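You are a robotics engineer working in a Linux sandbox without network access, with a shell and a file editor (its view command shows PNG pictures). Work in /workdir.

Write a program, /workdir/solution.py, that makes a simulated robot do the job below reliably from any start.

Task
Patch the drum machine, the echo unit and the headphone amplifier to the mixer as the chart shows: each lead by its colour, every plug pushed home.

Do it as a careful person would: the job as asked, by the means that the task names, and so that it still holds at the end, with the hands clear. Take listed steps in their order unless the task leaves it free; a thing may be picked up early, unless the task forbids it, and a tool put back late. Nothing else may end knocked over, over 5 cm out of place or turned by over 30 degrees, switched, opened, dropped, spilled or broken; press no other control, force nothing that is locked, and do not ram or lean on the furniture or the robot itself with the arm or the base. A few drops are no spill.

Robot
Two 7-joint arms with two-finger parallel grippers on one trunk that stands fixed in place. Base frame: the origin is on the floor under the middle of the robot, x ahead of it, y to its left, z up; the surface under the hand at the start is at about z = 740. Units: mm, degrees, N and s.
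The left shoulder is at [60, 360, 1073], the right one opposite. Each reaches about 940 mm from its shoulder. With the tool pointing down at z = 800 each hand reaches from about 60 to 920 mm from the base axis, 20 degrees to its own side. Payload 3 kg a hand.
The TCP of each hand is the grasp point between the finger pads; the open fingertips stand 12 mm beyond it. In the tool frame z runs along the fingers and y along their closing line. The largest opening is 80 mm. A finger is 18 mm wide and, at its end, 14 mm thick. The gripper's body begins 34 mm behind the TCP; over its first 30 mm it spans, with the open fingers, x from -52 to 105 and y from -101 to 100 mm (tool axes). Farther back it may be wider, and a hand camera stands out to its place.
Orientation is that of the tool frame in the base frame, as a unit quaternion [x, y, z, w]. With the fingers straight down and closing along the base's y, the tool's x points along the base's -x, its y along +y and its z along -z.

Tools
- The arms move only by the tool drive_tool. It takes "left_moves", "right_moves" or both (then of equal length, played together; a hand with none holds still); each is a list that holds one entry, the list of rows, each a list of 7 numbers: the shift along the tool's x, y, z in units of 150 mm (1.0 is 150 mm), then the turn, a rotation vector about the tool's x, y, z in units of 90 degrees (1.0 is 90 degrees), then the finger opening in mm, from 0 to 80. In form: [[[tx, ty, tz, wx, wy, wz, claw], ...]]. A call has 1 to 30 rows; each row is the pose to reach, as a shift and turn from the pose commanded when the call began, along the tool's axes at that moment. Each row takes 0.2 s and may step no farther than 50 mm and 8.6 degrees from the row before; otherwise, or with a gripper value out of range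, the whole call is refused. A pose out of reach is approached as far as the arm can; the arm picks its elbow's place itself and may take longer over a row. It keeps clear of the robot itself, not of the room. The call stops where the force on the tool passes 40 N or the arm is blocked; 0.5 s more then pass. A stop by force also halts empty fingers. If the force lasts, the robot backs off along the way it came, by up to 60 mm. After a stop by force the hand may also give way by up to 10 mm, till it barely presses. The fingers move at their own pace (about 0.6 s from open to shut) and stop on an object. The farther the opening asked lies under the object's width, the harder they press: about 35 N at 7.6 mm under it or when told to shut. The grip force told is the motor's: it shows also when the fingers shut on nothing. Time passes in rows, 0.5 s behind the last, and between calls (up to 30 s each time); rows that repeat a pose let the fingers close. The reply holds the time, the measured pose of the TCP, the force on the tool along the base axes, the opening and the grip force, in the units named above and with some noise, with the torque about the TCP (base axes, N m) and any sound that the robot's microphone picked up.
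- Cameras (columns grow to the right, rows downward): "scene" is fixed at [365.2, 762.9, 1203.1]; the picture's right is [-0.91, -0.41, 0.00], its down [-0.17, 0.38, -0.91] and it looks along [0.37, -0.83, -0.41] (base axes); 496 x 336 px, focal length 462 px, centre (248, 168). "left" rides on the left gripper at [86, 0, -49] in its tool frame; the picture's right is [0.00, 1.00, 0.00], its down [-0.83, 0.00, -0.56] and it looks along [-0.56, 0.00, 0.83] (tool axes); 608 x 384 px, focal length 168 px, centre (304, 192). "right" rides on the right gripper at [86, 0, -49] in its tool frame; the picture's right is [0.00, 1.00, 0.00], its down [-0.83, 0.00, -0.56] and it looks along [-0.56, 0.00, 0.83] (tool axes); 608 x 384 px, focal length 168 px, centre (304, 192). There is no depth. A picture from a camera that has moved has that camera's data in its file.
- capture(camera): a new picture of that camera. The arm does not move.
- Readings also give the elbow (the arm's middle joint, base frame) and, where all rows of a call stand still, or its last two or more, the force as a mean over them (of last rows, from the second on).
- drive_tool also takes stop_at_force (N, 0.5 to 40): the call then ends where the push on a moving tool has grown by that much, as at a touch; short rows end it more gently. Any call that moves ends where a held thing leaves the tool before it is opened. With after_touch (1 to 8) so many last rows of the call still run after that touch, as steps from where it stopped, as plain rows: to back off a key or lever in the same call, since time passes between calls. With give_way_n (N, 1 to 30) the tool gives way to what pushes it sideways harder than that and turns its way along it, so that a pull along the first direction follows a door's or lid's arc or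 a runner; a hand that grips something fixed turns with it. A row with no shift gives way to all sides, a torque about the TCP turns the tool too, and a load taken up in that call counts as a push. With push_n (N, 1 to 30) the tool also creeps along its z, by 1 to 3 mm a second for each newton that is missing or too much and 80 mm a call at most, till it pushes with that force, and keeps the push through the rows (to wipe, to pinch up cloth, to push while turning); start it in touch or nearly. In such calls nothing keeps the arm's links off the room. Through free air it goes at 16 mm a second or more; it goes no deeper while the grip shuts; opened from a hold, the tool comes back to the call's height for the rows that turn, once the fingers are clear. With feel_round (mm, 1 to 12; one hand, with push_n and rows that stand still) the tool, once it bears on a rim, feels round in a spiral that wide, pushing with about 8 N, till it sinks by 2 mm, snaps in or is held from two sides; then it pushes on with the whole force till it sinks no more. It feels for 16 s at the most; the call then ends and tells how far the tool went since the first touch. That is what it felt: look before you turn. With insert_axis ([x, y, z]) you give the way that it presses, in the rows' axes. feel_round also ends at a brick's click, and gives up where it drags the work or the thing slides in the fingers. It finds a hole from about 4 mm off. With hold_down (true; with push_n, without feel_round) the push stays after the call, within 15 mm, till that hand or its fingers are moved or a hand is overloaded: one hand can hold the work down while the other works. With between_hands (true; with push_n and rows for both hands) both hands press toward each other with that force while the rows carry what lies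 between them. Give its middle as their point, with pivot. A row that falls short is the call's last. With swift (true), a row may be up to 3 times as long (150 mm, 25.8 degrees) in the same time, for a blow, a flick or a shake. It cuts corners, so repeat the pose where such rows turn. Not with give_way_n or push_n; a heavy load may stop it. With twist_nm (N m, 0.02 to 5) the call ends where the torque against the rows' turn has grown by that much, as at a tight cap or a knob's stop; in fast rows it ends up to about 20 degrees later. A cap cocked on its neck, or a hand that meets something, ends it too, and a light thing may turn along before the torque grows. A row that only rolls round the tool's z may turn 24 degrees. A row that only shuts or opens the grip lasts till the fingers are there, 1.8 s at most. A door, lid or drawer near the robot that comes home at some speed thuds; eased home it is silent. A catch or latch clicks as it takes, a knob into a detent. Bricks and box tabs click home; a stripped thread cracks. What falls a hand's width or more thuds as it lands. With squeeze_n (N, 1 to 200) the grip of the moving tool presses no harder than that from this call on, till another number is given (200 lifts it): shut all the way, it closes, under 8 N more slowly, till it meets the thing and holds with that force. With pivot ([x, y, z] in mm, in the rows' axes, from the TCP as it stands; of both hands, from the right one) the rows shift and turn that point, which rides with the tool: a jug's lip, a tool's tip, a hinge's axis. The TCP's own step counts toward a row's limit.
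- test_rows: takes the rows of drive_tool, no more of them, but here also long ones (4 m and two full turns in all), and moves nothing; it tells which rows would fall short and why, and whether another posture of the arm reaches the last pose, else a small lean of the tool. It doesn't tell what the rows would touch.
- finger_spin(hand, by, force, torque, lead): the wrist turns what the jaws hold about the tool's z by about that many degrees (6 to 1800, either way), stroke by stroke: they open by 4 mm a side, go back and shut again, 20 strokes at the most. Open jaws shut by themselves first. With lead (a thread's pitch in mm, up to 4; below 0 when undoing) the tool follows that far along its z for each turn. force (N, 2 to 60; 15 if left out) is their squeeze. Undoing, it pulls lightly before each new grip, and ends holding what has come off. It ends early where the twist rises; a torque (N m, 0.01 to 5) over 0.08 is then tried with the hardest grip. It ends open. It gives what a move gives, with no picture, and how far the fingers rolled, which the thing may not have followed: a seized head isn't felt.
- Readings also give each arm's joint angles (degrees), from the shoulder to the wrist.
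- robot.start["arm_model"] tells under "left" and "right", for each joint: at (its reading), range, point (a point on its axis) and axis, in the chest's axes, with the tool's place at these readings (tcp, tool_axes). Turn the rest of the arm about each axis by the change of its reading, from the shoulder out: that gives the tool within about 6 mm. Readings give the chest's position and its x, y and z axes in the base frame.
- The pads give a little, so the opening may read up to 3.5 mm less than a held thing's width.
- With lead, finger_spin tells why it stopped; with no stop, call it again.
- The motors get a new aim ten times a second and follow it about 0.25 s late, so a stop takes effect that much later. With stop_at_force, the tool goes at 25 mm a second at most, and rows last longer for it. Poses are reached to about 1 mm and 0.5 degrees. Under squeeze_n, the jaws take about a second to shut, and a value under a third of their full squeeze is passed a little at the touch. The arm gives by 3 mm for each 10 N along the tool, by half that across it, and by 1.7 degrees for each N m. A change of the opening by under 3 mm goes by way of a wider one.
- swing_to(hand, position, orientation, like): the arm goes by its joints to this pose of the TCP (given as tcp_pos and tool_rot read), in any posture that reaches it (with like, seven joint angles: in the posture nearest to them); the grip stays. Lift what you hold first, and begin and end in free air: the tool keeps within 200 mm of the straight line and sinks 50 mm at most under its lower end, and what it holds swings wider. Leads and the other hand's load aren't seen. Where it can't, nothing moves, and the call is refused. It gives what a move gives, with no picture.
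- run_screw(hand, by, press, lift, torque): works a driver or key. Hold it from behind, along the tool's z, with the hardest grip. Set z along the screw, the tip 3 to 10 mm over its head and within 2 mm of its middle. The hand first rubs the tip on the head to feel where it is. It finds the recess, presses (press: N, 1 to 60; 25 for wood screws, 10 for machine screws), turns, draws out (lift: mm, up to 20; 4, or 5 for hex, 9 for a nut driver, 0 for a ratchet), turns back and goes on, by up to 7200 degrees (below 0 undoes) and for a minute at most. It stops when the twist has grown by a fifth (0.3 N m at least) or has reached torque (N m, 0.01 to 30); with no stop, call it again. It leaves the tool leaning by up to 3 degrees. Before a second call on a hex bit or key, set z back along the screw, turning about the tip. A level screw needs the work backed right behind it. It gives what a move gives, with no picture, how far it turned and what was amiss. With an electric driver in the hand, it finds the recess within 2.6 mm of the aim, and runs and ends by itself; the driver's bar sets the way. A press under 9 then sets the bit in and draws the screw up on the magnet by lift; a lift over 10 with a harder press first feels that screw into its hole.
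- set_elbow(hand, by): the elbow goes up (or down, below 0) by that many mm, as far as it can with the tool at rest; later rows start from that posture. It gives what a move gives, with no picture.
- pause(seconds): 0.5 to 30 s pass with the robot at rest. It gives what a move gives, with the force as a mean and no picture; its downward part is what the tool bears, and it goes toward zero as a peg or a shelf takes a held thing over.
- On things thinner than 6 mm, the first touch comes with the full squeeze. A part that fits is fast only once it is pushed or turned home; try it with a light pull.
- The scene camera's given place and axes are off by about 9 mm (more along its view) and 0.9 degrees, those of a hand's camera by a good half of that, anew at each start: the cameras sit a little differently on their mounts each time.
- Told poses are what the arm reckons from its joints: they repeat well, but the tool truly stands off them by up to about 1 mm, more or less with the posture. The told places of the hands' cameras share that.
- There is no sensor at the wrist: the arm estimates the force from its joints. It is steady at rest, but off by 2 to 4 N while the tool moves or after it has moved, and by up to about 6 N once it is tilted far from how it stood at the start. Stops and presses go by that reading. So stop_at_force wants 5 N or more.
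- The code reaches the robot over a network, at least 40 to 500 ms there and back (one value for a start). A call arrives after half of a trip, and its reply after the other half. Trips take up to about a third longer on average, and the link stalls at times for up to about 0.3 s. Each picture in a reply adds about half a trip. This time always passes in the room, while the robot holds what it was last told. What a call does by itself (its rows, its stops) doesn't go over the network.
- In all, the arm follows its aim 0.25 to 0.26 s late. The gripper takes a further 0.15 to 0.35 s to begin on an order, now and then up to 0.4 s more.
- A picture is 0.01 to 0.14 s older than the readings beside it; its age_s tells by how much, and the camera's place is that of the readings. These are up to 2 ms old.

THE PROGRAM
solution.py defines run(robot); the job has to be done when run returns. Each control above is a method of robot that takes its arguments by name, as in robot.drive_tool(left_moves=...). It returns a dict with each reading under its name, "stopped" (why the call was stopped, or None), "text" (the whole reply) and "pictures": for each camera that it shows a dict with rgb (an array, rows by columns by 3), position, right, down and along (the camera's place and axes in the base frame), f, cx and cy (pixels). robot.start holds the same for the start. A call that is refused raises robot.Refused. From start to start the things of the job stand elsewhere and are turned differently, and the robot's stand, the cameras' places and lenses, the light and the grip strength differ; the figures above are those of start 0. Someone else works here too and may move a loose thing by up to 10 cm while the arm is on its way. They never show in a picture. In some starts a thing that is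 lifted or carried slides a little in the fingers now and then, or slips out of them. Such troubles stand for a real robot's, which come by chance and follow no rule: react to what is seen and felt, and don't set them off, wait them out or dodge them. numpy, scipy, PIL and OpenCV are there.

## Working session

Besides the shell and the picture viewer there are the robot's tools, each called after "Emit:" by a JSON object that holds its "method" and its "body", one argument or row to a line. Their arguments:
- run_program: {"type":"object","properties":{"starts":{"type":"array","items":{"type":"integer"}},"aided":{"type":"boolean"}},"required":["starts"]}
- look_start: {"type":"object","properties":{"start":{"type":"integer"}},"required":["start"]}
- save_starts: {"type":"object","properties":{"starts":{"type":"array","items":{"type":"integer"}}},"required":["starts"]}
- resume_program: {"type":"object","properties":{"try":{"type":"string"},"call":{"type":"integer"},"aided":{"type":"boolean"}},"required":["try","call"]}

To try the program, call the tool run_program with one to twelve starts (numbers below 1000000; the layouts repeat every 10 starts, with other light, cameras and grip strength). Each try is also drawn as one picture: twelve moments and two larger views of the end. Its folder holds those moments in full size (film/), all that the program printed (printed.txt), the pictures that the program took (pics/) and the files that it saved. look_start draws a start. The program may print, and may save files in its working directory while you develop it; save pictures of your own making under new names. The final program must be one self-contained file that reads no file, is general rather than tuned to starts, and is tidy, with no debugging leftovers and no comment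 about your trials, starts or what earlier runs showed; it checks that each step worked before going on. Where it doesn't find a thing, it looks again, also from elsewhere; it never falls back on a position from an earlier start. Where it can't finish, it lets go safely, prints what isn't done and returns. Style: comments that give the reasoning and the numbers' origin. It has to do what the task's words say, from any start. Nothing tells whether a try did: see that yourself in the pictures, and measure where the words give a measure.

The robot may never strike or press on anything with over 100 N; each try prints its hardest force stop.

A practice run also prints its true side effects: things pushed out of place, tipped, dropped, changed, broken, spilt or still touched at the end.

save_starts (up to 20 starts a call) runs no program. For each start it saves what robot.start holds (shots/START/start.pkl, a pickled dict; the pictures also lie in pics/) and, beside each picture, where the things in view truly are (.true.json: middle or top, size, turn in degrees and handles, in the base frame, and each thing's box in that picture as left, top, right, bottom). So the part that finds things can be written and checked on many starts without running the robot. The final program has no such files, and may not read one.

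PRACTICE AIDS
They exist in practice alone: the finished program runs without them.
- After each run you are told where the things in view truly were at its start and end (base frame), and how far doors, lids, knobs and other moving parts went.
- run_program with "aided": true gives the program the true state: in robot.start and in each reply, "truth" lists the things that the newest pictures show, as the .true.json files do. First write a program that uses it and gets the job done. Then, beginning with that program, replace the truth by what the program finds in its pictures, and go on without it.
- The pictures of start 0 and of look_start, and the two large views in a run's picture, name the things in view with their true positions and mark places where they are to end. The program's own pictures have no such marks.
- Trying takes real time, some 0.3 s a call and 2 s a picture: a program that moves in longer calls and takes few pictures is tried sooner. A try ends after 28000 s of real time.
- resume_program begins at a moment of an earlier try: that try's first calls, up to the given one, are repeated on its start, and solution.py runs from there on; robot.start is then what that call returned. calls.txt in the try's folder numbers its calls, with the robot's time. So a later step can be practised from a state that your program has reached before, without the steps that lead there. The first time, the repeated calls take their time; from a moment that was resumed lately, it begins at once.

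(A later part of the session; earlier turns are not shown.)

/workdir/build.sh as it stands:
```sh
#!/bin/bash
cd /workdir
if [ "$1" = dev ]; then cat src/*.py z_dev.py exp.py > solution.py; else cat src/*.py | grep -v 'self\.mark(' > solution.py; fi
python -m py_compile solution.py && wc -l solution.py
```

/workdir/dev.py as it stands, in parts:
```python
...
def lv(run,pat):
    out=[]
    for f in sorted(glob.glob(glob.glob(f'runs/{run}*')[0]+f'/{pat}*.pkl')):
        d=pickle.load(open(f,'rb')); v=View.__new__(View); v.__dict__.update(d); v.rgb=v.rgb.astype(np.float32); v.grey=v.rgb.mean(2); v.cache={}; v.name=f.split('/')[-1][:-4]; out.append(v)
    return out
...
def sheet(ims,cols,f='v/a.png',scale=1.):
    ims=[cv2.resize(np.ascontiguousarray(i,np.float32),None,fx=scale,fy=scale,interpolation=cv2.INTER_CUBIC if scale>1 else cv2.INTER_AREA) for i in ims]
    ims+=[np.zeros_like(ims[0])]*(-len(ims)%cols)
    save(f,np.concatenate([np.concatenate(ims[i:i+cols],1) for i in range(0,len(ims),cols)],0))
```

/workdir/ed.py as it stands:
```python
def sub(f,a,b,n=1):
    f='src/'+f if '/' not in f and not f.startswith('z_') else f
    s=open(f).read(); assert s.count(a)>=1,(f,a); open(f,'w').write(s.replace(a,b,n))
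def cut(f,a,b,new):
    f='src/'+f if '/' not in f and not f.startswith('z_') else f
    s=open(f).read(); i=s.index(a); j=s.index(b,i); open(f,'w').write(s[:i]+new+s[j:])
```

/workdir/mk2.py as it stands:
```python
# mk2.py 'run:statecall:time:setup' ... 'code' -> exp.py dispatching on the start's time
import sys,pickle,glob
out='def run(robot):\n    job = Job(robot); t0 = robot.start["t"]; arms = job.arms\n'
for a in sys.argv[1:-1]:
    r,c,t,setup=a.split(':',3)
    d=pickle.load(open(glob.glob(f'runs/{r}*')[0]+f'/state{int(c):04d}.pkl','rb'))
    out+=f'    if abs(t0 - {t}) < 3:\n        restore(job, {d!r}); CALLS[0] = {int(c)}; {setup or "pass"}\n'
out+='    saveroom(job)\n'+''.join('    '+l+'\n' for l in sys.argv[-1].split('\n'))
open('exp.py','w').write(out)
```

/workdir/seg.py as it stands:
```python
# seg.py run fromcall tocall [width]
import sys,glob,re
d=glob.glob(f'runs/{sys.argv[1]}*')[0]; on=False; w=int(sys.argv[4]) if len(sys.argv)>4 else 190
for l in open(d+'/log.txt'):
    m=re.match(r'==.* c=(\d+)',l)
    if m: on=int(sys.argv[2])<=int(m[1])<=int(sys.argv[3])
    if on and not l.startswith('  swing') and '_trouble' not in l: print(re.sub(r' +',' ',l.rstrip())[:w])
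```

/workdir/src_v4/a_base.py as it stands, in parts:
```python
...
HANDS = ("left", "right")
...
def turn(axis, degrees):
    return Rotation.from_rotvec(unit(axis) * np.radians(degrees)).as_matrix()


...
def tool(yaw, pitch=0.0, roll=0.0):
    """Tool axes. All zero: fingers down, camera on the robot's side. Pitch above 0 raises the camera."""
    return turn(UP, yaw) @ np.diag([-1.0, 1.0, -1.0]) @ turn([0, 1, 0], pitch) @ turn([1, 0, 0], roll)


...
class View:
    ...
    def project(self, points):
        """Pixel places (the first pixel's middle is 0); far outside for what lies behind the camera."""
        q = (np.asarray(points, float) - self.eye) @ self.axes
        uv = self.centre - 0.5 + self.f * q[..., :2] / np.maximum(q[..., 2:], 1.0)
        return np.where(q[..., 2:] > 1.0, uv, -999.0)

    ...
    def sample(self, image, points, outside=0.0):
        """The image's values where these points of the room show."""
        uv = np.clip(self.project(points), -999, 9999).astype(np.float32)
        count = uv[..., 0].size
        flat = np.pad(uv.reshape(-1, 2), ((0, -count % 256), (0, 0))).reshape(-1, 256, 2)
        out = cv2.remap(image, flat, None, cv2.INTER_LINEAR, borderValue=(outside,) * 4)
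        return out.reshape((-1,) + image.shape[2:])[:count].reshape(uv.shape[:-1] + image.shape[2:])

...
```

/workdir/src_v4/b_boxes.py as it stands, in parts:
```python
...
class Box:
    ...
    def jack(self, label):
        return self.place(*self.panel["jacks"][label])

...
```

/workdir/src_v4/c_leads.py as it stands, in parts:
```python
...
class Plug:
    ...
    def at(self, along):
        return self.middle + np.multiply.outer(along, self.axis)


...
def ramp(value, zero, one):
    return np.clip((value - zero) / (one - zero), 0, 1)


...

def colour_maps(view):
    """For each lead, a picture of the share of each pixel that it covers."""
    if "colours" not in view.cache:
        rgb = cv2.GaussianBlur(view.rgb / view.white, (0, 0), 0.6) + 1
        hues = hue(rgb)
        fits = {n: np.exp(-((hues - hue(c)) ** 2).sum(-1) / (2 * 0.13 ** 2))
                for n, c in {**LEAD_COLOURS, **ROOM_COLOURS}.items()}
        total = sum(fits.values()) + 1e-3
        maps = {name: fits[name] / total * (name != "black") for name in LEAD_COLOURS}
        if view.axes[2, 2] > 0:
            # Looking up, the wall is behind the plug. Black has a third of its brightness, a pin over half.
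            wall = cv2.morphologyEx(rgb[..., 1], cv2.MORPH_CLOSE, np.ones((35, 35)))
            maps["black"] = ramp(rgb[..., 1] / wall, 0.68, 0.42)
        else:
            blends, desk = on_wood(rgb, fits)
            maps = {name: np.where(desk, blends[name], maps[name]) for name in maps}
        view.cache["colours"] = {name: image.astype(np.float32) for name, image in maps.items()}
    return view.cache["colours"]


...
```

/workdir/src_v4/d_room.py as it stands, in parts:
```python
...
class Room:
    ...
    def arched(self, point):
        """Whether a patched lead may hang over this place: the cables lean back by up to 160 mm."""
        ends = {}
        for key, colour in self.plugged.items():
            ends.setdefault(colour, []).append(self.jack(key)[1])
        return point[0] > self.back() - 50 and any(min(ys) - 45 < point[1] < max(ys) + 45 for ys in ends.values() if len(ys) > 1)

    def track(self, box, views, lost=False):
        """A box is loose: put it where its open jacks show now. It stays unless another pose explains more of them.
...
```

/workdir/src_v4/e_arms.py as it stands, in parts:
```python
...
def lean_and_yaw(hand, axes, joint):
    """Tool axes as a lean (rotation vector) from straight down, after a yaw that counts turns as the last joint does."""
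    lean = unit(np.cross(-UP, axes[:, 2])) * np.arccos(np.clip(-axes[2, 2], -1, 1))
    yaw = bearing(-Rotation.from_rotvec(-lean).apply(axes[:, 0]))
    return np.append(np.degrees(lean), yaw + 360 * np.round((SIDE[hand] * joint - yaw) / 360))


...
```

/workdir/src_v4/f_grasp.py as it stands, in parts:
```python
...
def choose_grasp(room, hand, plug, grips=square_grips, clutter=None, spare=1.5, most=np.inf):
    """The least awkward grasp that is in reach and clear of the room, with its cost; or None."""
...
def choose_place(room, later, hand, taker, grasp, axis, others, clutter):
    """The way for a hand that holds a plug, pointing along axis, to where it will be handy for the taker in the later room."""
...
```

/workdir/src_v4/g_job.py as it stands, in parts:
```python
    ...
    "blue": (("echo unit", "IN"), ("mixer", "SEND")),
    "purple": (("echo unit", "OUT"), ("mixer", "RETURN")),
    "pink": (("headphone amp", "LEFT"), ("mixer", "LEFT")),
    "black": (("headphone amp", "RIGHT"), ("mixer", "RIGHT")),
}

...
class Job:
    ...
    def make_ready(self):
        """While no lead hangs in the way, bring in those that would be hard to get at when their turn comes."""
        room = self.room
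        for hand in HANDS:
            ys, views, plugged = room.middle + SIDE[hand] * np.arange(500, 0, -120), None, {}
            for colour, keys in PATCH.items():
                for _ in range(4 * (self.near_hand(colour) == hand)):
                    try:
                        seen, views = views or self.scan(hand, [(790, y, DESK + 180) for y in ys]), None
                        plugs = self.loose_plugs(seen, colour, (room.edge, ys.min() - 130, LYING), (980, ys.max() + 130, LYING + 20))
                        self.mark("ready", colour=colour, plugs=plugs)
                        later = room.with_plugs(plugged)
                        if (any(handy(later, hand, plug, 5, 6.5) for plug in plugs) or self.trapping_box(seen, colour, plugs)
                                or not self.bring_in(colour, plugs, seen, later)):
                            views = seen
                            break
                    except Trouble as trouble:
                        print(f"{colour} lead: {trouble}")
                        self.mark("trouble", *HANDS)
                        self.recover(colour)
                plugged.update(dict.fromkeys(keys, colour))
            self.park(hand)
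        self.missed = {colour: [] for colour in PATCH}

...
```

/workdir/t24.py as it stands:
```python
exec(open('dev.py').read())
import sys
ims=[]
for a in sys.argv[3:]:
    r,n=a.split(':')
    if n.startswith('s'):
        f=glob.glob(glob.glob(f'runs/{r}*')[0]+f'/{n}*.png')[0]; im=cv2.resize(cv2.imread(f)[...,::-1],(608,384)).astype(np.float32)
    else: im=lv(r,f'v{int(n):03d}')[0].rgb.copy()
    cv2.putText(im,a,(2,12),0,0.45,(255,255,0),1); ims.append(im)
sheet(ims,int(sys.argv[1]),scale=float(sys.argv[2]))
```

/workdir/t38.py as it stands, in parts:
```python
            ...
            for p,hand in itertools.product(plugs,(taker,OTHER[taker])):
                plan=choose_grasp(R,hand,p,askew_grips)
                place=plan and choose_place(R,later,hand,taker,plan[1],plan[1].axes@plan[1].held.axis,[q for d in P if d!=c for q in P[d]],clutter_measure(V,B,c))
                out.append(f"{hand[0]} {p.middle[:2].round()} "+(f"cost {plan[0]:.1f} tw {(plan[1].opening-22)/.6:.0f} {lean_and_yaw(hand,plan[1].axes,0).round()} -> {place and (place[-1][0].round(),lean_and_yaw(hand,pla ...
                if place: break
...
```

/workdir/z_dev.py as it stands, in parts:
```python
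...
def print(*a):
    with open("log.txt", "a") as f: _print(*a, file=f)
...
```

```bash
cd /workdir; python seg.py 026_start21 440 440 160; python seg.py 026_start21 911 911 160;  python seg.py 026_start21 159 216 160; ls runs/026_start21 | grep -E '^(v11|s11|v1[89]|s05)' | tr '\n' ' '; python t24.py 3 1 026_start21:114 026_start21:115 026_start21:116 026_start21:117 026_start21:118 026_start21:119 026_start21:s121 026_start21:s051 026_start21:51
```

```text
== orange SNARE wide=False t=804 c=440 v=103
 plugs [723.3 343.9 746. ] b116 z0.00 s0.94; [781.2 17.2 746. ] b-81 z0.00 s0.93; plans 2.3 [724.2 342. 755.9] [ 18. 9. -0. -64.]; 4.4 [781.8 17.9 756.7] [-11. 
 note spares (1.5,) [723.3 343.4 746. ] 0.9462573745245216 (np.float64(1.45), array([724.2, 341.6, 755.9]), 22.0)
 note run up 0.0
 note width 11.1
 plugs [ 695.9 63. 1080.6] b133 z-1.00 s0.88; plans t=880 c=482
 aim left ('drum machine', 'SNARE')
 push [-0.5 -0.3 5.1] [0.5, -0.2, -1.3] stop t=907 c=499
 push [-1.2 -1.8 0. ] [-1.4, 0.0, 0.2] stop SNAP t=916 c=500
 push [-1.2 -1.8 0. ] [0.0, 0.5, -0.4] stop t=918 c=501
 aim left ('mixer', 'CH 2')
orange lead: CH 2 of the mixer is not in sight
 lay_down left orange
== orange CH 2 wide=False t=1631 c=911 v=169
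 plugs [724.4 306.8 746. ] b142 z0.00 s0.80; plans 6.2 [725.6 305.2 755.9] [ 16. 12. -0. -54.]; t=1640 c=919
 note spares (1.5,) [724.5 306.6 746. ] 0.8573507656084192 (np.float64(3.227777777777778), array([725.7, 304.9, 755.9]), 31.6)
 note run up 0.0
 note width 11.7
 aim left ('mixer', 'CH 2')
 push [-1.6 -0.3 8.6] [0.3, 0.8, -1.3] stop t=1705 c=957
 push [-4.5 -0.9 5.2] [10.7, 4.8, 5.6] t=1722 c=958
 push [-4.6 -0.8 4. ] [1.5, 1.0, -2.0] stop t=1724 c=959
 push [-2.9 -1. 9.7] [2.0, -0.4, 0.6] stop t=1730 c=963
 aim left ('mixer', 'CH 2')
 track mixer [ 33. 100.7 0. 0. ]
 track mixer [ -33.6 -100.6 0. 0. ]
 push [-2.2 -1.6 21.3] [-0.5, 0.0, -1.4] stop t=1747 c=981
 push [-3.6 -0.4 8.1] [-0.1, -0.7, -0.9] stop SNAP t=1752 c=982
 push [-3.6 -0.3 8. ] [-0.5, -0.1, -1.2] stop t=1754 c=983
All eight leads are patched.
== red KICK wide=False t=281 c=159 v=45
 free_lead drum machine 1 31.0
red lead: the right hand fell short of [650. 64. 846.]
== red KICK wide=True t=323 c=179 v=51
 free_lead drum machine 1 31.0
red lead: the right hand fell short of [651. 64. 846.]
== red KICK wide=True t=394 c=216 v=65
 free_lead drum machine 1 31.0
 [v078_l_lifted t=455 c=246 w=0.0 F=[-0.3, -0.3, -1.1] M=[0.17, -0.05, 0.1] q3=22.4]
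 [v079_r_lifted t=455 c=246 w=11.7 F=[2.7, -1.8, -4.3] M=[-0.47, 0.25, 0.05] q3=-7.5]
s051_trouble.png v110_r_find_hanging.pkl v111_r_find_hanging.pkl v112_l_aim.pkl v113_l_aim.pkl v114_l_aim.pkl v115_l_aim.pkl v116_l_aim.pkl v117_l_aim.pkl v118_l_aim.pkl v119_l_aim.pkl v180_l_aim.pkl v181_l_aim.pkl v182_l_aim.pkl v183_l_aim.pkl v184_l_scan.pkl v185_l_scan.pkl v186_l_scan.pkl v187_l_scan.pkl v188_r_scan.pkl v189_r_scan.pkl v190_r_scan.pkl v191_r_scan.pkl 
```

View /workdir/v/a.png

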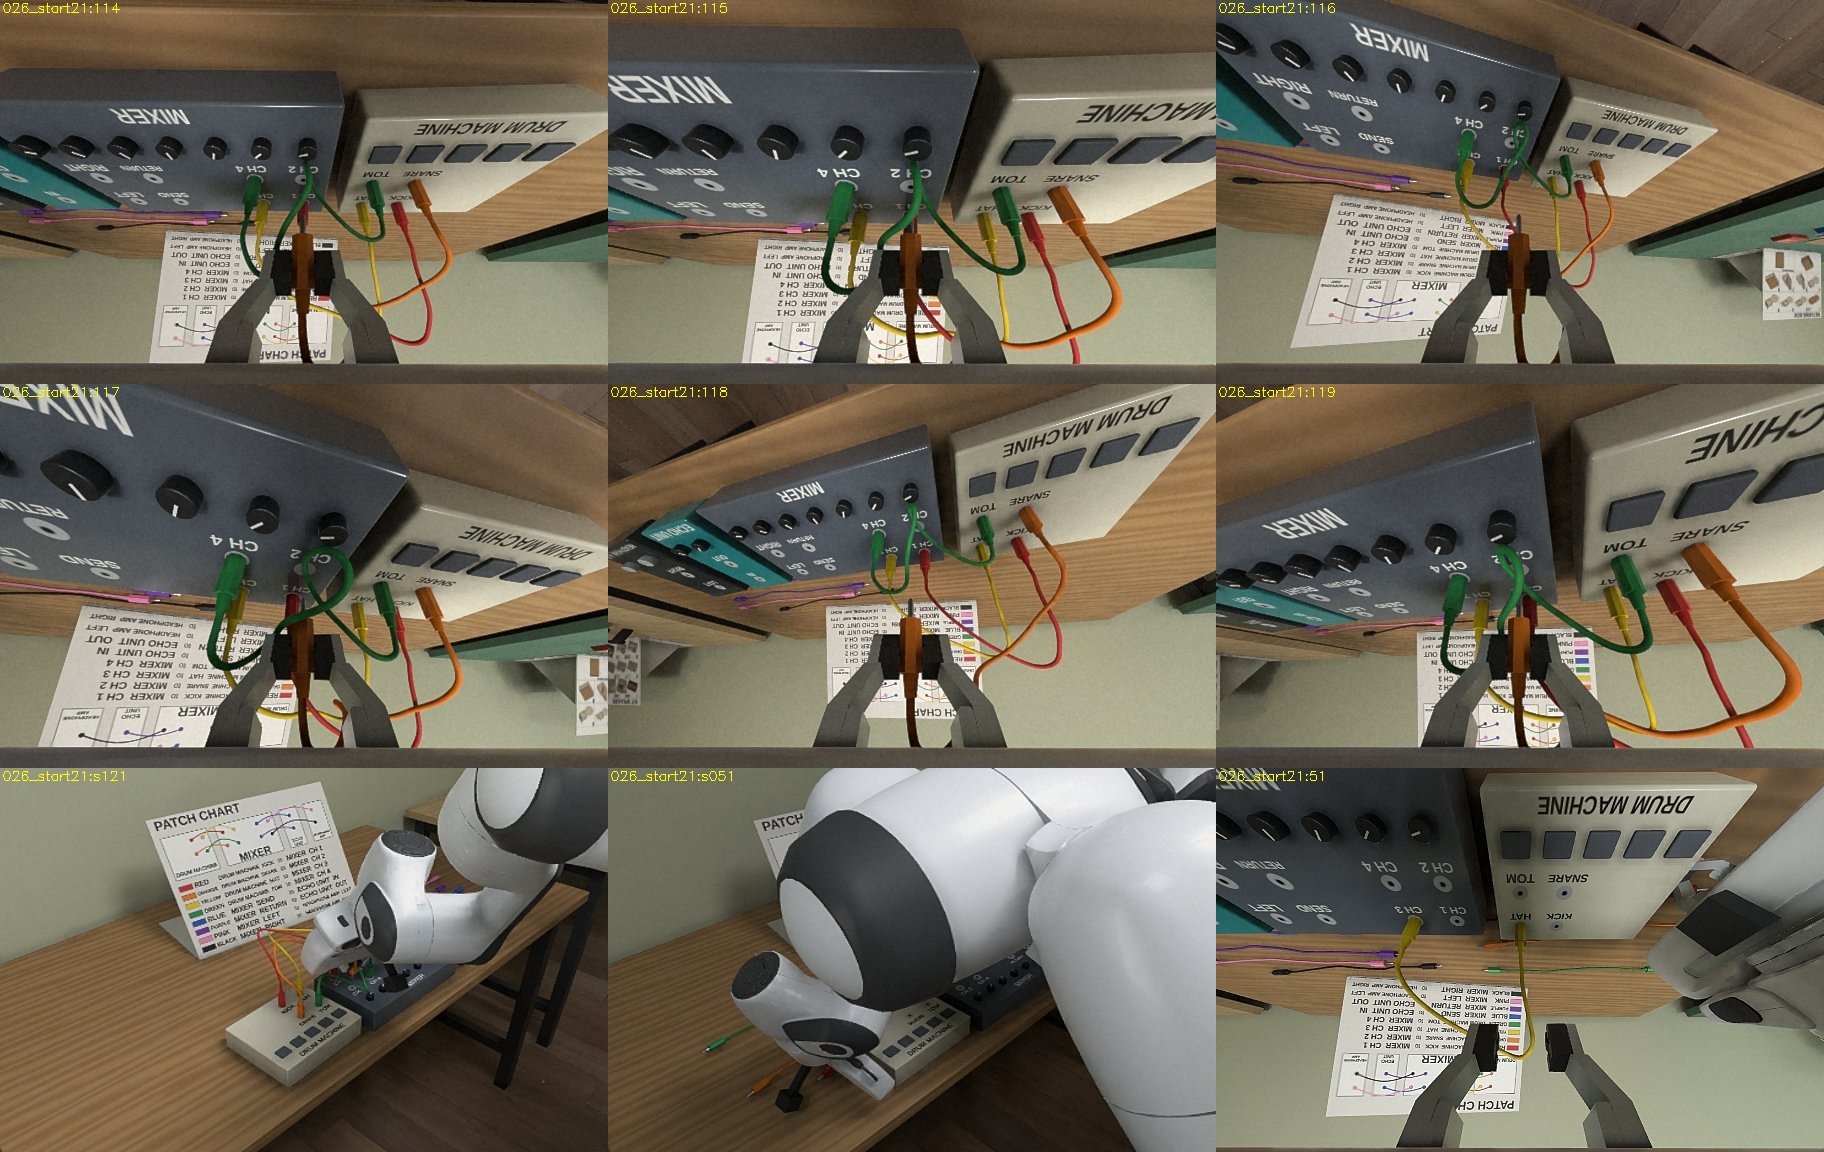

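```bash
cd /workdir; cat > t42.py <<'E'
exec(open('dev.py').read())
for r,n in (('026_start21','v051'),('026_start21','v065'),('026_start30','v051'),('026_start21','v079'),('026_start30','v065')):
    for v in lv(r,n):
        t=v.told; print(r,v.name,*[f"{h[0]} {np.array(t[h+'_tcp_pos'])} {lean_and_yaw(h,Rotation.from_quat(t[h+'_tool_rot']).as_matrix(),0).round()} q{np.array(t[h+'_joint angles']).round()} e{np.array(t[h+'_elbow']).round()}" for h in HANDS],sep='\n   ')
E
python t42.py; sed -n '160,182p' runs/026_start21/calls.txt | tr '\n' ';'; grep -n -B3 -A8 "free_lead" runs/026_start21/log.txt | grep swing
```

```text
026_start21
   v051_r_trouble
   l [646.3 232.  754.9] [-25.  -0.   0. -89.] q[  -4.   40.   14.  114.   36.   28. -115.] e[ 327.  358. 1261.]
   r [650.2  63.8 918.7] [  0. -22.   0.   1.] q[ 32.  34.   6.  98. -30.  33.  58.] e[ 264. -224. 1289.]
026_start21
   v065_r_trouble
   l [646.3 231.3 755.1] [-25.  -0.   0. -89.] q[  -3.   40.   13.  114.   37.   29. -115.] e[ 327.  356. 1261.]
   r [650.2  63.7 914.2] [  1. -22.   0.   1.] q[ 34.  34.   4.  98. -28.  32.  56.] e[ 262. -220. 1288.]
026_start30
   v051_r_trouble
   l [649.9 245.2 755.2] [-25.   2.   0. -94.] q[  -5.   41.   12.  112.   34.   32. -119.] e[ 329.  364. 1259.]
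   r [656.3  77.4 906.6] [ -1. -22.   0.  -4.] q[ 34.  38.   5.  94. -30.  36.  64.] e[ 271. -211. 1273.]
026_start21
   v079_r_lifted
   l [645.5 231.3 755.1] [-25.  -1.   0. -89.] q[ -13.   42.   22.  115.   25.   25. -107.] e[ 329.  390. 1256.]
   r [684.7  59.8 818.3] [ 11. -31.   0.  -2.] q[ 38.  48.  -8.  97. -30.   4.  66.] e[ 295. -190. 1224.]
026_start30
   v065_r_lifted
   l [649.2 245.5 754.9] [-25.   2.   0. -94.] q[ -14.   43.   22.  113.   22.   29. -111.] e[ 330.  396. 1253.]
   r [689.2  69.4 819.1] [  9. -32.   0.  -8.] q[ 40.  49.  -9.  94. -34.   7.  77.] e[ 292. -182. 1218.]
160 285.6 s drive_tool;161 285.6 s capture;162 287.5 s drive_tool;163 287.5 s capture;164 289.5 s drive_tool;165 289.6 s capture;166 291.4 s drive_tool;167 291.4 s capture;168 299.6 s drive_tool;169 303.6 s drive_tool;170 308.6 s drive_tool;171 309.4 s drive_tool;172 309.5 s capture;173 309.6 s capture;174 309.7 s capture;175 311.3 s drive_tool;176 312.9 s drive_tool;177 317.0 s drive_tool;178 318.6 s drive_tool;179 323.0 s drive_tool;180 326.5 s drive_tool;181 326.6 s capture;182 328.6 s drive_tool;41-  swing left [-13.9  19.6  -0.4  98.2   0.   62.1 -14.1] None
```

```bash
cd /workdir; python - <<'E'
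exec(open('ed.py').read())
sub('g_job.py','''    "purple": (("echo unit", "OUT"), ("mixer", "RETURN")),
    "pink": (("headphone amp", "LEFT"), ("mixer", "LEFT")),
''','''    "pink": (("headphone amp", "LEFT"), ("mixer", "LEFT")),
    "purple": (("echo unit", "OUT"), ("mixer", "RETURN")),
''')
s=open('t38.py').read()
s=s.replace('''out.append(f"{hand[0]} {p.middle[:2].round()} "''','''out.append(f"{hand[0]} {p.middle[:2].round()} {'ARCHED ' if later.arched(p.middle) else ''}"''').replace("[q for d in P if d!=c for q in P[d]]","[q for d in P if d!=c and d not in plugged.values() for q in P[d]]").replace("plan=choose_grasp(R,hand","plan=choose_grasp(later,hand").replace("choose_place(R,later","choose_place(later,later").replace("        plugged.update","        else: print('    ',s,c,'ok',[(p.middle[:2].round().tolist(),later.arched(p.middle)) for p in plugs],round(later.jack(keys[0])[1])) if c in ('purple','black') else 0\n        plugged.update")
open('t38.py','w').write(s)
E
(python t38.py 0 1 2 3 4 > /tmp/a.txt &  python t38.py 5 6 7 8 9 > /tmp/b.txt; wait); cat /tmp/a.txt /tmp/b.txt | sed 's/array//g; s/np.True_/T/g; s/np.False_/F/g; s/  */ /g' | cut -c1-250; cat ik.py | head -40
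```

```text
0 | yellow | l [927. 248.] cost 6.3 tw 64 [ 7. -39. 0. -169.] -> (([841., 247., 776.]), ([ 23., -16., 0., -126.])) | 3.5s
 0 purple ok [([735.0, -530.0], False), ([796.0, -204.0], True)] -289
 0 black ok [([874.0, -455.0], False), ([874.0, -120.0], True)] -399
 1 purple ok [([800.0, -509.0], False), ([809.0, -177.0], True)] -290
1 | black | r [ 880. -446.] cost 1.0 tw 24 [-18. -10. 0. 119.] -> (([ 843., -445., 776.]), ([ -8., -2., 0., 104.])) | 1.0s
 2 purple ok [([770.0, -474.0], False), ([783.0, -139.0], True)] -245
 2 black ok [([879.0, -416.0], False), ([820.0, -86.0], True)] -340
3 | green | l [908. 412.] cost 2.1 tw 32 [ 28. -22. 0. -128.] -> (([871., 411., 776.]), ([ 23., -7., 0., -107.])) | 1.3s
 3 purple ok [([771.0, -350.0], False), ([785.0, -18.0], True)] -191
 3 black ok [([872.0, -388.0], False), ([874.0, -55.0], True)] -291
4 | green | l [930. 358.] cost 3.7 tw 40 [ 22. -33. 0. -141.] -> (([868., 429., 778.]), ([ 25., -13., 0., -112.])) | 3.2s
 4 purple ok [([784.0, -354.0], False), ([794.0, -21.0], True)] -186
 4 black ok [([886.0, -410.0], False), ([870.0, -77.0], True)] -300
5 | green | l [913. 204.] cost 4.8 tw 56 [ 15. -37. 0. -158.] -> (([863., 324., 776.]), ([ 23., -16., 0., -124.])) | 4.8s
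5 | purple | r [ 792. -434.] ARCHED cost 1.2 tw 0 [ -0. 4. 0. -88.] -> (([ 816., -482., 775.]), ([ -0., 2., 0., -83.])) | 1.5s
5 | black | r [ 876. -229.] ARCHED cost 1.9 tw 32 [-24. -19. 0. 128.] -> (([825., -97., 776.]), ([-12., -9., 0., 128.])) | 1.5s
6 | green | l [872. 316.] cost 0.9 tw 8 [-14. -6. 0. 99.] -> (([859., 341., 777.]), ([-6., -2., 0., 92.])) | 0.8s
 6 purple ok [([798.0, -492.0], False), ([798.0, -158.0], True)] -288
 6 black ok [([766.0, -600.0], False), ([796.0, -268.0], True)] -395
 7 purple ok [([774.0, -568.0], False), ([801.0, -235.0], True)] -341
7 | black | r [ 911. -529.] cost 4.5 tw 56 [-13. -27. 0. 154.] -> (([ 862., -528., 776.]), ([-18., -10., 0., 119.])) | 2.4s
 8 purple ok [([783.0, -547.0], False), ([803.0, -215.0], True)] -281
8 | black | r [ 887. -493.] cost 3.3 tw 48 [ 21. -21. 0. 45.] -> (([ 826., -495., 776.]), ([12., -3., 0., 77.])) | 1.9s
9 | green | l [881. 201.] cost 1.4 tw 24 [-27. -13. 0. -65.] -> (([845., 299., 776.]), ([-12., -2., 0., -83.])) | 1.6s
 9 purple ok [([777.0, -603.0], False), ([797.0, -271.0], True)] -336
 9 black ok [([877.0, -531.0], False), ([837.0, -200.0], True)] -437
import pickle
import numpy as np
from scipy.spatial.transform import Rotation
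M=pickle.load(open('shots/0/start.pkl','rb'))['arm_model']
CH=np.array([0,0,1073.])
def model(h):
    m=M[h]
    return tuple(np.array(m[k],float) for k in ('at','range','point','axis','tcp','tool_axes'))
MM={h:model(h) for h in M}
def fk(h,q):
    at,rng,P,A,tcp,ax=MM[h]; R=np.eye(3); t=np.zeros(3); ps=[];as_=[]
    for i in range(7):
        p=R@P[i]+t; a=R@A[i]; a=a/np.linalg.norm(a); ps.append(p+CH); as_.append(a)
        Q=Rotation.from_rotvec(a*np.radians(q[i]-at[i])).as_matrix(); R=Q@R; t=Q@(t-p)+p
    return R@tcp+t+CH,R@ax.T,np.array(ps),np.array(as_)
def track(h,q,poses,stay=0.0):
    q=np.array(q,float); rng=MM[h][1]; worst=0; margin=999; out=[]
    for p,r in poses:
        for _ in range(25):
            t,ax,ps,as_=fk(h,q)
            e=np.concatenate([(p-t)/300,Rotation.from_matrix(r@ax.T).as_rotvec()])
            if np.linalg.norm(e)<1e-3: break
            Jm=np.concatenate([np.cross(as_,t-ps)/300,as_],1).T
            dq=Jm.T@np.linalg.solve(Jm@Jm.T+1e-3*np.eye(6),e)
            q=np.clip(q+np.degrees(np.clip(dq,-.2,.2)),rng[:,0]+2,rng[:,1]-2)
        out.append((q.copy(),np.linalg.norm(e)*300))
    return out
```

```bash
cd /workdir; cat > t43.py <<'E'
import glob,re
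rows=[]
for d in sorted(glob.glob('runs/02[456]_*')):
    col=None
    for l in open(d+'/log.txt'):
        m=re.match(r'== (ready )?(\w+) ',l)
        if m: col=m[2]
        m=re.match(r'  note spares \(.*?\) \[(.*?)\] ([\d.]+)',l)
        if m: rows.append((round(float(m[2]),2),d[6:8]+'.'+d[-2:],col[:3],round(float(m[1].split()[2]))))
rows.sort(); print(len(rows)); print(*rows[:40])
E
python t43.py; cat > t44.py <<'E'
exec(open('dev.py').read()); import ik
for z in (755,900,980):
    q=[-13,42,22,115,25,25,-107]; tcp=np.array([645.5,231.3,z]); ax=tool(-89,-25)
    q=ik.track('left',q,[(tcp,ax)])[-1][0]; print(z,q.round())
    for q3 in (30,38):
        for _ in range(15): q[2]=q3; q=ik.track('left',q,[(tcp,ax)])[-1][0]
        print('   ',q.round(), ik.fk('left',q)[2][[3,5]].round().tolist())
E
python t44.py
```

```text
158
(0.71, '26.22', 'pin', 746) (0.71, '26.34', 'yel', 746) (0.72, '24.24', 'pur', 746) (0.72, '26.28', 'bla', 746) (0.75, '24.24', 'blu', 752) (0.75, '24.24', 'pin', 798) (0.76, '26.22', 'pin', 800) (0.77, '25.18', 'bla', 746) (0.77, '26.22', 'bla', 750) (0.78, '25.18', 'bla', 746) (0.79, '24.24', 'pin', 791) (0.8, '24.24', 'pin', 749) (0.8, '26.22', 'bla', 749) (0.8, '26.22', 'bla', 750) (0.81, '25.17', 'yel', 746) (0.82, '26.22', 'bla', 750) (0.82, '26.34', 'pur', 746) (0.83, '24.20', 'ora', 746) (0.83, '26.22', 'bla', 750) (0.84, '24.24', 'pin', 748) (0.84, '24.25', 'bla', 746) (0.84, '25.18', 'bla', 746) (0.85, '24.24', 'pin', 792) (0.85, '25.10', 'gre', 746) (0.85, '25.10', 'yel', 746) (0.85, '26.22', 'bla', 750) (0.86, '24.24', 'pin', 748) (0.86, '26.21', 'bla', 746) (0.86, '26.21', 'ora', 746) (0.86, '26.21', 'pur', 746) (0.87, '26.22', 'bla', 746) (0.87, '26.22', 'bla', 750) (0.87, '26.22', 'bla', 750) (0.88, '24.24', 'pin', 746) (0.88, '26.22',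 'bla', 750) (0.88, '26.22', 'blu', 751) (0.88, '26.23', 'bla', 746) (0.89, '24.25', 'ora', 746) (0.89, '26.22', 'bla', 750) (0.89, '26.22', 'blu', 752)
755 [ -13.   42.   22.  115.   25.   25. -108.]
    [ -20.   44.   29.  116.   13.   23. -100.] [[330.0, 418.0, 1248.0], [557.0, 304.0, 949.0]]
    [-28.  48.  36. 116.  -2.  23. -89.] [[329.0, 450.0, 1234.0], [556.0, 318.0, 942.0]]
900 [ -16.   23.   25.  119.   25.   39. -101.]
    [-21.  24.  30. 119.  21.  38. -99.] [[257.0, 391.0, 1332.0], [557.0, 305.0, 1093.0]]
    [-29.  26.  38. 119.  15.  37. -95.] [[259.0, 411.0, 1327.0], [556.0, 310.0, 1091.0]]
980 [-20.  15.  28. 117.  24.  48. -98.]
    [-21.  16.  30. 117.  23.  48. -97.] [[218.0, 378.0, 1358.0], [557.0, 307.0, 1172.0]]
    [-29.  17.  38. 117.  20.  47. -95.] [[220.0, 390.0, 1356.0], [556.0, 310.0, 1171.0]]
```

```bash
cd /workdir; grep -m2 pause runs/026_start22/calls.txt runs/026_start27/calls.txt;  sed -n '82,100p' runs/026_start22/calls.txt | tr '\n' ';'
```

```text
runs/026_start22/calls.txt:86 164.2 s pause
runs/026_start22/calls.txt:178 329.1 s pause
runs/026_start27/calls.txt:111 225.7 s pause
runs/026_start27/calls.txt:206 396.5 s pause
82 151.8 s drive_tool;83 153.1 s drive_tool;84 156.8 s drive_tool;85 159.2 s drive_tool;86 164.2 s pause;87 164.3 s capture;88 166.1 s drive_tool;89 166.1 s capture;90 170.1 s drive_tool;91 171.2 s drive_tool;92 172.8 s drive_tool;93 175.3 s drive_tool;94 179.3 s drive_tool;95 181.5 s drive_tool;96 182.8 s drive_tool;97 184.4 s drive_tool;98 184.4 s capture;99 185.8 s drive_tool;100 185.9 s capture;
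```

```bash
cd /workdir; python mk2.py '026_start22:47:159.2:' 'arms.opening.update(left=0.0, right=80.0)
for burst in range(7):
    out = []
    for k in range(9):
        r = arms.call("capture", camera="right")
        p = [t for t in r["truth"] if "yellow jack plug" in t["name"] and t["centre"][2] < 1200]
        if p: out.append("%.2f:%.0f,%.0f" % (r["t"] - t0, *p[0]["centre"][:2]))
        time.sleep(0.08)
    print(*out)
    arms.call("pause", seconds=1.5 if burst < 4 else 4)'; ./build.sh dev
```

```text
1824 solution.py
```

Emit:
{"method": "resume_program", "body": {
  "try": "026_start22",
  "call": 85,
  "aided": true
}}

```text
start 22: the program crashed; ended at 159 s after 1 calls; force stops 0; side effects: mix yellow lead a is still touched; picture: runs/028_start22/film.png
truly, at the start (base frame, mm): red patch lead middle [742.0, 176.0, 743.0]; red jack plug middle [732.0, 344.0, 746.0], turned 163.0 degrees; red jack plug middle [753.0, 7.0, 746.0], turned 5.0 degrees; orange patch lead middle [783.0, 195.0, 743.0]; orange jack plug middle [771.0, 364.0, 746.0], turned -177.0 degrees; orange jack plug middle [795.0, 26.0, 746.0], turned 5.0 degrees; yellow patch lead middle [825.0, 224.0, 743.0]; yellow jack plug middle [824.0, 393.0, 746.0], turned 180.0 degrees; yellow jack plug middle [827.0, 55.0, 746.0], turned 1.0 degrees; green patch lead middle [868.0, 207.0, 743.0]; green jack plug middle [878.0, 376.0, 746.0], turned 180.0 degrees; green jack plug middle [857.0, 38.0, 746.0], turned 176.0 degrees; blue patch lead middle [744.0, -238.0, 743.0]; blue jack plug middle [743.0, -69.0, 746.0], turned 0.0 degrees; blue jack plug middle [746.0, -407.0, 746.0], turned -21.0 degrees; purple patch lead middle [776.0, -307.0, 743.0]
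truly, at the end (base frame, mm): red patch lead middle [742.0, 176.0, 743.0]; red jack plug middle [732.0, 344.0, 746.0], turned 163.0 degrees; red jack plug middle [753.0, 7.0, 746.0], turned 5.0 degrees; orange patch lead middle [783.0, 195.0, 743.0]; orange jack plug middle [771.0, 364.0, 746.0], turned -177.0 degrees; orange jack plug middle [795.0, 26.0, 746.0], turned 5.0 degrees; yellow patch lead middle [721.0, 50.0, 1250.0]; yellow jack plug middle [698.0, -9.0, 1383.0], turned -12.0 degrees; yellow jack plug middle [724.0, 58.0, 1081.0], turned 146.0 degrees; green patch lead middle [868.0, 207.0, 743.0]; green jack plug middle [878.0, 376.0, 746.0], turned 180.0 degrees; green jack plug middle [857.0, 38.0, 746.0], turned 176.0 degrees; blue patch lead middle [744.0, -238.0, 743.0]; blue jack plug middle [743.0, -69.0, 746.0], turned 0.0 degrees; blue jack plug middle [746.0, -407.0, 746.0], turned -21.0 degrees; purple patch lead middle [776.0, -307.0, 743.0]
Traceback (most recent call last):
  File "solution.py", line 1821, in run
    if p: out.append("%.2f:%.0f,%.0f" % (r["t"] - t0, *p[0]["centre"][:2]))
                                         ~^^^^^
KeyError: 't'
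```

```bash
cd /workdir; d=$(ls -d runs/028*); cat $d/log.txt | cut -c1-200
```

```text
cat: runs/028_start22/log.txt: No such file or directory
```

```bash
cd /workdir; python mk2.py '026_start22:47:159.2:' 'arms.opening.update(left=0.0, right=80.0)
for burst in range(7):
    out = []; t1 = arms.told["t"] - t0
    for k in range(10):
        r = arms.call("capture", camera="right")
        p = [t for t in r.get("truth", []) if "yellow jack plug" in t["name"] and t["centre"][2] < 1200]
        if p: out.append("%.0f,%.0f" % (*p[0]["centre"][:2],))
        time.sleep(0.08)
    print("%.1f" % t1, *out, r["text"][:60])
    arms.call("pause", seconds=1.5 if burst < 4 else 4)'; ./build.sh dev
```

```text
1824 solution.py
```

Emit:
{"method": "resume_program", "body": {
  "try": "026_start22",
  "call": 85,
  "aided": true
}}

```text
start 22: the program ran to its end; ended at 193 s after 77 calls; force stops 0; side effects: mix yellow lead a is still touched; picture: runs/029_start22/film.png
truly, at the start (base frame, mm): red patch lead middle [742.0, 176.0, 743.0]; red jack plug middle [732.0, 344.0, 746.0], turned 163.0 degrees; red jack plug middle [753.0, 7.0, 746.0], turned 5.0 degrees; orange patch lead middle [783.0, 195.0, 743.0]; orange jack plug middle [771.0, 364.0, 746.0], turned -177.0 degrees; orange jack plug middle [795.0, 26.0, 746.0], turned 5.0 degrees; yellow patch lead middle [825.0, 224.0, 743.0]; yellow jack plug middle [824.0, 393.0, 746.0], turned 180.0 degrees; yellow jack plug middle [827.0, 55.0, 746.0], turned 1.0 degrees; green patch lead middle [868.0, 207.0, 743.0]; green jack plug middle [878.0, 376.0, 746.0], turned 180.0 degrees; green jack plug middle [857.0, 38.0, 746.0], turned 176.0 degrees; blue patch lead middle [744.0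, -238.0, 743.0]; blue jack plug middle [743.0, -69.0, 746.0], turned 0.0 degrees; blue jack plug middle [746.0, -407.0, 746.0], turned -21.0 degrees; purple patch lead middle [776.0, -307.0, 743.0]
truly, at the end (base frame, mm): red patch lead middle [742.0, 176.0, 743.0]; red jack plug middle [732.0, 344.0, 746.0], turned 163.0 degrees; red jack plug middle [753.0, 7.0, 746.0], turned 5.0 degrees; orange patch lead middle [783.0, 195.0, 743.0]; orange jack plug middle [795.0, 26.0, 746.0], turned 5.0 degrees; yellow patch lead middle [721.0, 50.0, 1250.0]; yellow jack plug middle [698.0, -9.0, 1383.0], turned -12.0 degrees; yellow jack plug middle [724.0, 58.0, 1081.0], turned 146.0 degrees; blue patch lead middle [744.0, -238.0, 743.0]; blue jack plug middle [743.0, -69.0, 746.0], turned 0.0 degrees; blue jack plug middle [746.0, -407.0, 746.0], turned -21.0 degrees; purple patch lead middle [776.0, -307.0, 743.0]; purple jack plug middle [783.0, -138.0, 746.0], turned 14.0 degrees; purple jack plug middle [770.0, -476.0, 746.0], turned 0.0 degrees; pink patch lead middle [831.0, -328.0, 743.0]; pink jack plug middle [822.0, -160.0, 746.0], turned 70.0 degrees
```

```bash
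cd /workdir; d=$(ls -d runs/029*); cat $d/log.txt | cut -c1-200; tail -n +86 $d/calls.txt | head -24 | tr '\n' ';'
```

```text
0.0 724,58 724,58 724,58 724,58 724,58 724,58 724,58 724,58 724,58 724,58 taken
3.8 724,58 724,58 724,58 724,58 724,58 724,58 724,58 724,58 724,58 724,58 taken
7.6 724,58 724,58 724,58 724,58 724,58 724,58 724,58 724,58 724,58 724,58 taken
11.5 724,58 724,58 724,58 724,58 724,58 724,58 724,58 724,58 724,58 724,58 taken
15.3 724,58 724,58 724,58 724,58 724,58 724,58 724,58 724,58 724,58 724,58 taken
21.6 724,58 724,58 724,58 724,58 724,58 724,58 724,58 724,58 724,58 724,58 taken
27.9 724,58 724,58 724,58 724,58 724,58 724,58 724,58 724,58 724,58 724,58 taken
86 159.2 s capture;87 159.4 s capture;88 159.6 s capture;89 159.8 s capture;90 159.9 s capture;91 160.1 s capture;92 160.3 s capture;93 160.5 s capture;94 160.7 s capture;95 160.8 s capture;96 163.0 s pause;97 163.1 s capture;98 163.2 s capture;99 163.4 s capture;100 163.6 s capture;101 163.8 s capture;102 163.9 s capture;103 164.1 s capture;104 164.3 s capture;105 164.5 s capture;106 164.7 s capture;107 166.8 s pause;108 166.9 s capture;109 167.1 s capture;
```

```bash
cd /workdir; python mk2.py '026_start22:47:159.2:' 'arms.opening.update(left=0.0, right=80.0); hand, helper, side, colour = "left", "right", 1, "yellow"
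def tr(n=1):
    out = []
    for k in range(n):
        r = arms.call("capture", camera="right")
        p = [t for t in r.get("truth", []) if "yellow jack plug" in t["name"] and t["centre"][2] < 1200]
        out.append("%.0f,%.0f" % (*p[0]["centre"][:2],) if p else "-")
    return " ".join(out)
for k in range(6):
    plug = job.find_hanging(helper, colour, arms.pose(hand)[0] + [5, 60 * side, -298])
    axes = across(plug.axis, heading(90 * side)); tcp = plug.at(BARREL + 10) - 3 * axes[:, 2]; a = tr(3)
    arms.opening[helper] = 36.0
    arms.follow({helper: [(tcp - 90 * axes[:, 2], axes), (tcp - 30 * axes[:, 2], axes)]}); b = tr(3)
    arms.move(helper, tcp + 2.5 * plug.axis, axes, step=14); c = tr(4)
    print("   ", a, "|", b, "|", c, "| w", arms.grip(helper, 0), tr(), arms.pose(helper)[0]); arms.look(helper, "c")
    arms.grip(helper, 50); tcp, axes = arms.pose(helper); now = arms.pose(hand)[1]
    arms.follow({helper: [(tcp - 70 * axes[:, 2], axes), (np.array([590.0, -160, DESK + 480]), tool(65, -80))]})
    arms.follow({hand: [within_reach(hand, [640, 180 - 15 * k, DESK + 580], now)]})
    arms.follow({hand: [within_reach(hand, [700, 0, DESK + 640], now)], helper: [(np.array([590.0, -90, DESK + 400]), tool(65, -80))]}, step=28)
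    print("  swing?", tr(6))'; ./build.sh dev
```

```text
1834 solution.py
```

Emit:
{"method": "resume_program", "body": {
  "try": "026_start22",
  "call": 85,
  "aided": true
}}

```text
start 22: the program ran to its end; ended at 314 s after 180 calls; force stops 0; side effects: mix yellow lead a is still touched; picture: runs/030_start22/film.png
truly, at the start (base frame, mm): red patch lead middle [742.0, 176.0, 743.0]; red jack plug middle [732.0, 344.0, 746.0], turned 163.0 degrees; red jack plug middle [753.0, 7.0, 746.0], turned 5.0 degrees; orange patch lead middle [783.0, 195.0, 743.0]; orange jack plug middle [771.0, 364.0, 746.0], turned -177.0 degrees; orange jack plug middle [795.0, 26.0, 746.0], turned 5.0 degrees; yellow patch lead middle [825.0, 224.0, 743.0]; yellow jack plug middle [824.0, 393.0, 746.0], turned 180.0 degrees; yellow jack plug middle [827.0, 55.0, 746.0], turned 1.0 degrees; green patch lead middle [868.0, 207.0, 743.0]; green jack plug middle [878.0, 376.0, 746.0], turned 180.0 degrees; green jack plug middle [857.0, 38.0, 746.0], turned 176.0 degrees; blue patch lead middle [744.0, -238.0, 743.0]; blue jack plug middle [743.0, -69.0, 746.0], turned 0.0 degrees; blue jack plug middle [746.0, -407.0, 746.0], turned -21.0 degrees; purple patch lead middle [776.0, -307.0, 743.0]
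truly, at the end (base frame, mm): red patch lead middle [742.0, 176.0, 743.0]; red jack plug middle [732.0, 344.0, 746.0], turned 163.0 degrees; red jack plug middle [753.0, 7.0, 746.0], turned 5.0 degrees; orange patch lead middle [783.0, 195.0, 743.0]; orange jack plug middle [795.0, 26.0, 746.0], turned 5.0 degrees; yellow patch lead middle [731.0, 32.0, 1249.0]; yellow jack plug middle [698.0, -10.0, 1383.0], turned -12.0 degrees; yellow jack plug middle [748.0, 16.0, 1082.0], turned 140.0 degrees; blue patch lead middle [744.0, -238.0, 743.0]; blue jack plug middle [743.0, -69.0, 746.0], turned 0.0 degrees; blue jack plug middle [746.0, -407.0, 746.0], turned -21.0 degrees; purple patch lead middle [776.0, -307.0, 743.0]; purple jack plug middle [783.0, -138.0, 746.0], turned 14.0 degrees; purple jack plug middle [770.0, -476.0, 746.0], turned 0.0 degrees; pink patch lead middle [831.0, -328.0, 743.0]; pink jack plug middle [822.0, -160.0, 746.0], turned 70.0 degrees
```

```bash
cd /workdir; d=$(ls -d runs/030*); cat $d/log.txt | cut -c1-200
```

```text
  plugs [ 724.3   58.5 1083.7] b-64 z-1.00 s0.86; plans t=166 c=52
    724,58 724,58 724,58 | 725,56 725,56 725,56 | 725,56 725,56 725,56 725,56 | w 2.2 724,56 [ 723.9   55.  1058.9]
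  swing? 731,39 731,40 730,41 730,42 730,42 729,43
  plugs [ 727.4   51.6 1083.1] b-86 z-1.00 s0.89; plans t=195 c=82
    726,51 726,51 726,51 | 726,51 726,51 726,51 | 726,51 726,51 726,51 726,51 | w 2.2 728,51 [ 728.    47.1 1057.4]
  swing? 739,20 738,22 738,24 736,29 735,31 735,32
  plugs [ 728.7   50.1 1081.9] b-79 z-1.00 s0.89; plans t=221 c=112
    728,49 728,49 728,49 | 728,49 728,49 728,49 | 728,49 728,49 728,49 728,49 | w 2.2 729,49 [ 729.    45.5 1056.7]
  swing? 747,2 745,6 744,9 742,13 741,16 740,18
  plugs [ 727.6   49.1 1081.8] b-78 z-1.00 s0.89; plans t=247 c=142
    727,48 727,48 727,48 | 726,50 726,50 726,50 | 726,50 726,50 726,50 726,50 | w 2.2 728,50 [ 727.6   45.2 1056.5]
  swing? 721,63 721,62 721,62 721,61 722,61 722,61
  plugs [ 724.3   55.6 1082.6] b-52 z-1.00 s0.87; plans t=273 c=172
    724,55 724,55 724,55 | 725,54 725,54 725,54 | 725,54 725,54 725,54 725,54 | w 2.2 725,55 [ 725.    53.8 1057.6]
  swing? 746,13 745,15 744,18 743,20 742,21 741,23
  plugs [ 728.5   49.  1082.1] b-82 z-1.00 s0.89; plans t=298 c=202
    728,48 728,48 728,48 | 728,48 728,48 728,48 | 728,48 728,48 728,48 728,48 | w 2.2 729,48 [ 728.6   45.6 1056.4]
  swing? 756,2 755,5 753,7 752,10 751,12 749,14
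```

```bash
cd /workdir; cat > t45.py <<'E'
import glob,re,sys
import numpy as np
for d in sorted(glob.glob(f'runs/{sys.argv[1]}_*')):
    out=[]
    for l in open(d+'/log.txt'):
        m=re.match(r'  push \[(.*?)\].*SNAP',l)
        if m: out.append("%.0f,%.0f,%.0f"%tuple(map(float,m[1].split())))
    print(d[6:8]+'.'+d[-2:],*[o.replace('-0','0') for o in out])
E
python t45.py '02[46]'
```

```text
24.20 -2,0,1 0,0,0 0,-1,0 2,0,0 0,1,0 0,0,0 1,0,0 2,0,-1 2,0,1 1,1,0 1,1,0 1,1,-2 1,0,-1 -2,0,7 3,1,5 3,0,8
24.24 -1,0,1 0,0,0 0,0,3 0,0,1 0,0,1 1,0,0
24.25 -2,2,2 3,1,1 0,1,1 2,1,0 0,1,2 2,1,-1 1,1,2 2,1,0 -2,-2,-1 1,0,0 1,1,0 2,0,-1 -1,1,0 0,1,-1 -1,1,4 1,1,-2
24.26 -2,-1,1 -2,-1,1 -1,-1,-1 -2,0,1 -3,-2,2 0,0,0 0,-1,2 -1,-1,2 -3,-1,1 -1,0,3 -2,0,1 -1,0,1 0,0,0 0,0,0 -2,-1,2 -1,0,1
26.21 -1,-1,-1 0,-1,3 -3,-1,1 0,-1,1 -1,-1,-1 -2,0,1 -1,-2,0 -3,-1,1 -1,0,0 -2,0,0 -1,0,-1 0,0,0 0,0,1 -2,0,-1 -1,0,1 -4,0,8
26.22 2,1,1 -1,0,2 3,0,1 0,0,1 1,1,1 0,0,0 3,0,1 1,0,1 -2,1,1 1,1,1 -2,1,0 -1,1,2 -4,4,1
26.23 0,0,0 0,0,0 1,0,-1 0,0,0 1,0,-1 -1,0,1 0,0,0 0,0,0 -1,0,0 0,0,1 0,0,0 0,0,-2 -1,0,-1 0,0,0 -1,0,2 0,0,-1
26.27 2,-2,2 2,-1,0 0,-1,2 2,-1,0 1,-1,2 2,-2,0 1,-1,1 3,-1,0 1,0,0 1,-1,0 2,0,1 1,0,-2 2,0,2 1,-1,-1 -1,0,2 1,0,0
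26.28 0,0,0 1,0,0 2,0,0 1,0,-1 0,0,0 0,0,0 0,0,0 1,0,0 0,-1,0 0,0,1 0,0,1 0,0,2 0,0,1 1,0,1 0,0,1 1,0,-1
26.29 -1,-2,1 -1,-1,0 1,-2,0 -1,-1,0 0,-1,1 -1,-1,0 0,0,1 -1,-2,1 0,-1,1 1,0,1 0,-1,2 -1,-1,2 -1,0,0 1,-1,1 0,2,1 0,-1,0
26.30 -2,-1,-1 -2,-1,2 0,-1,-1 -2,-1,1 -2,0,0 -3,0,2 -2,0,0 -1,0,1 0,0,2 0,-1,3 -1,0,2 -1,-6,1 2,-1,2
26.34 -2,-2,1 0,0,2 -1,0,2 -2,0,0 0,0,2 0,0,1 -2,-5,0 -1,0,1 1,0,8 -2,0,2 1,0,2 -1,1,2 -1,-1,3 -1,0,0
26.35 0,0,0 1,0,-1 -1,-1,1 0,-1,0 -1,-1,1 1,0,0 2,-1,1 -1,0,1 1,0,0 1,0,0 1,0,1 1,0,0 2,-3,2 1,0,0 1,0,-1
```

```bash
cd /workdir; python - <<'E'
exec(open('ed.py').read())
sub('c_leads.py','''def colour_maps(view):''','''def darkness(view):
    """Black has a third of the brightness of a wall or a sheet behind it, a pin over half."""
    green = cv2.GaussianBlur(view.rgb[..., 1], (0, 0), 0.6) + 1
    return ramp(green / cv2.morphologyEx(green, cv2.MORPH_CLOSE, np.ones((35, 35))), 0.68, 0.42)


def colour_maps(view):''')
cut('c_leads.py','''            # Looking up, the wall''','''        else:
            blends, desk''','''            maps["black"] = darkness(view)
''')
open('src/c_leads.py','a').write('''

def shift_seen(view, colour, plug, line):
    """How far along a line a plug shows from where it should be, or None if it does not show clearly."""
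    shown = darkness(view) if colour == "black" else colour_maps(view)[colour]
    # along, across: the colour fills the barrel, and is not beside it nor beside the strain relief.
    inside = np.array([(a, b) for a in (-10, -5, 0, 5, 9) for b in (-3.5, 0, 3.5)] + [(-16, 0), (-20, 0)])
    outside = np.array([(a, b) for a in (-10, -5, 0, 5) for b in (-8.5, 8.5)] + [(-19, -6.5), (-19, 6.5)])
    merits = {}
    for shift, slide, tilt in itertools.product(range(-18, 19), (-4, 0, 4), range(-24, 25, 8)):
        frame = np.array([plug.axis, line]) @ turn(np.cross(plug.axis, line), tilt)
        found = [view.sample(shown, plug.at(slide) + shift * line + marks @ frame).mean() for marks in (inside, outside)]
        merits[shift] = max(merits.get(shift, 0), found[0] - found[1])
    best = max(merits, key=merits.get)
    return best if merits[best] > 0.5 else None
''')
E
cat > t46.py <<'E'
exec(open('dev.py').read())
v=lv('027','v006')[0]; t=v.told; tcp=np.array(t['left_tcp_pos']); ax=Rotation.from_quat(t['left_tool_rot']).as_matrix()
p=Plug(tcp+ax@[-24.6,0,7.3],ax@[.985,0,-.174]); t0=time.time()
line=v.tool[:,1]*np.sign(v.tool[:,1]@ax[:,2])
print(shift_seen(v,'purple',p,line),shift_seen(v,'black',p,line),time.time()-t0)
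im=v.rgb.copy()
for a in (-12,12): cv2.circle(im,tuple(v.project(p.at(a)).round().astype(int)),2,(255,255,0),-1)
sheet([im[130:330,200:420],np.dstack([colour_maps(v)['purple']]*3)[130:330,200:420]*255,np.dstack([darkness(v)]*3)[130:330,200:420]*255],3,scale=2)
E
python t46.py
```

```text
-10 -10 0.515294075012207
```

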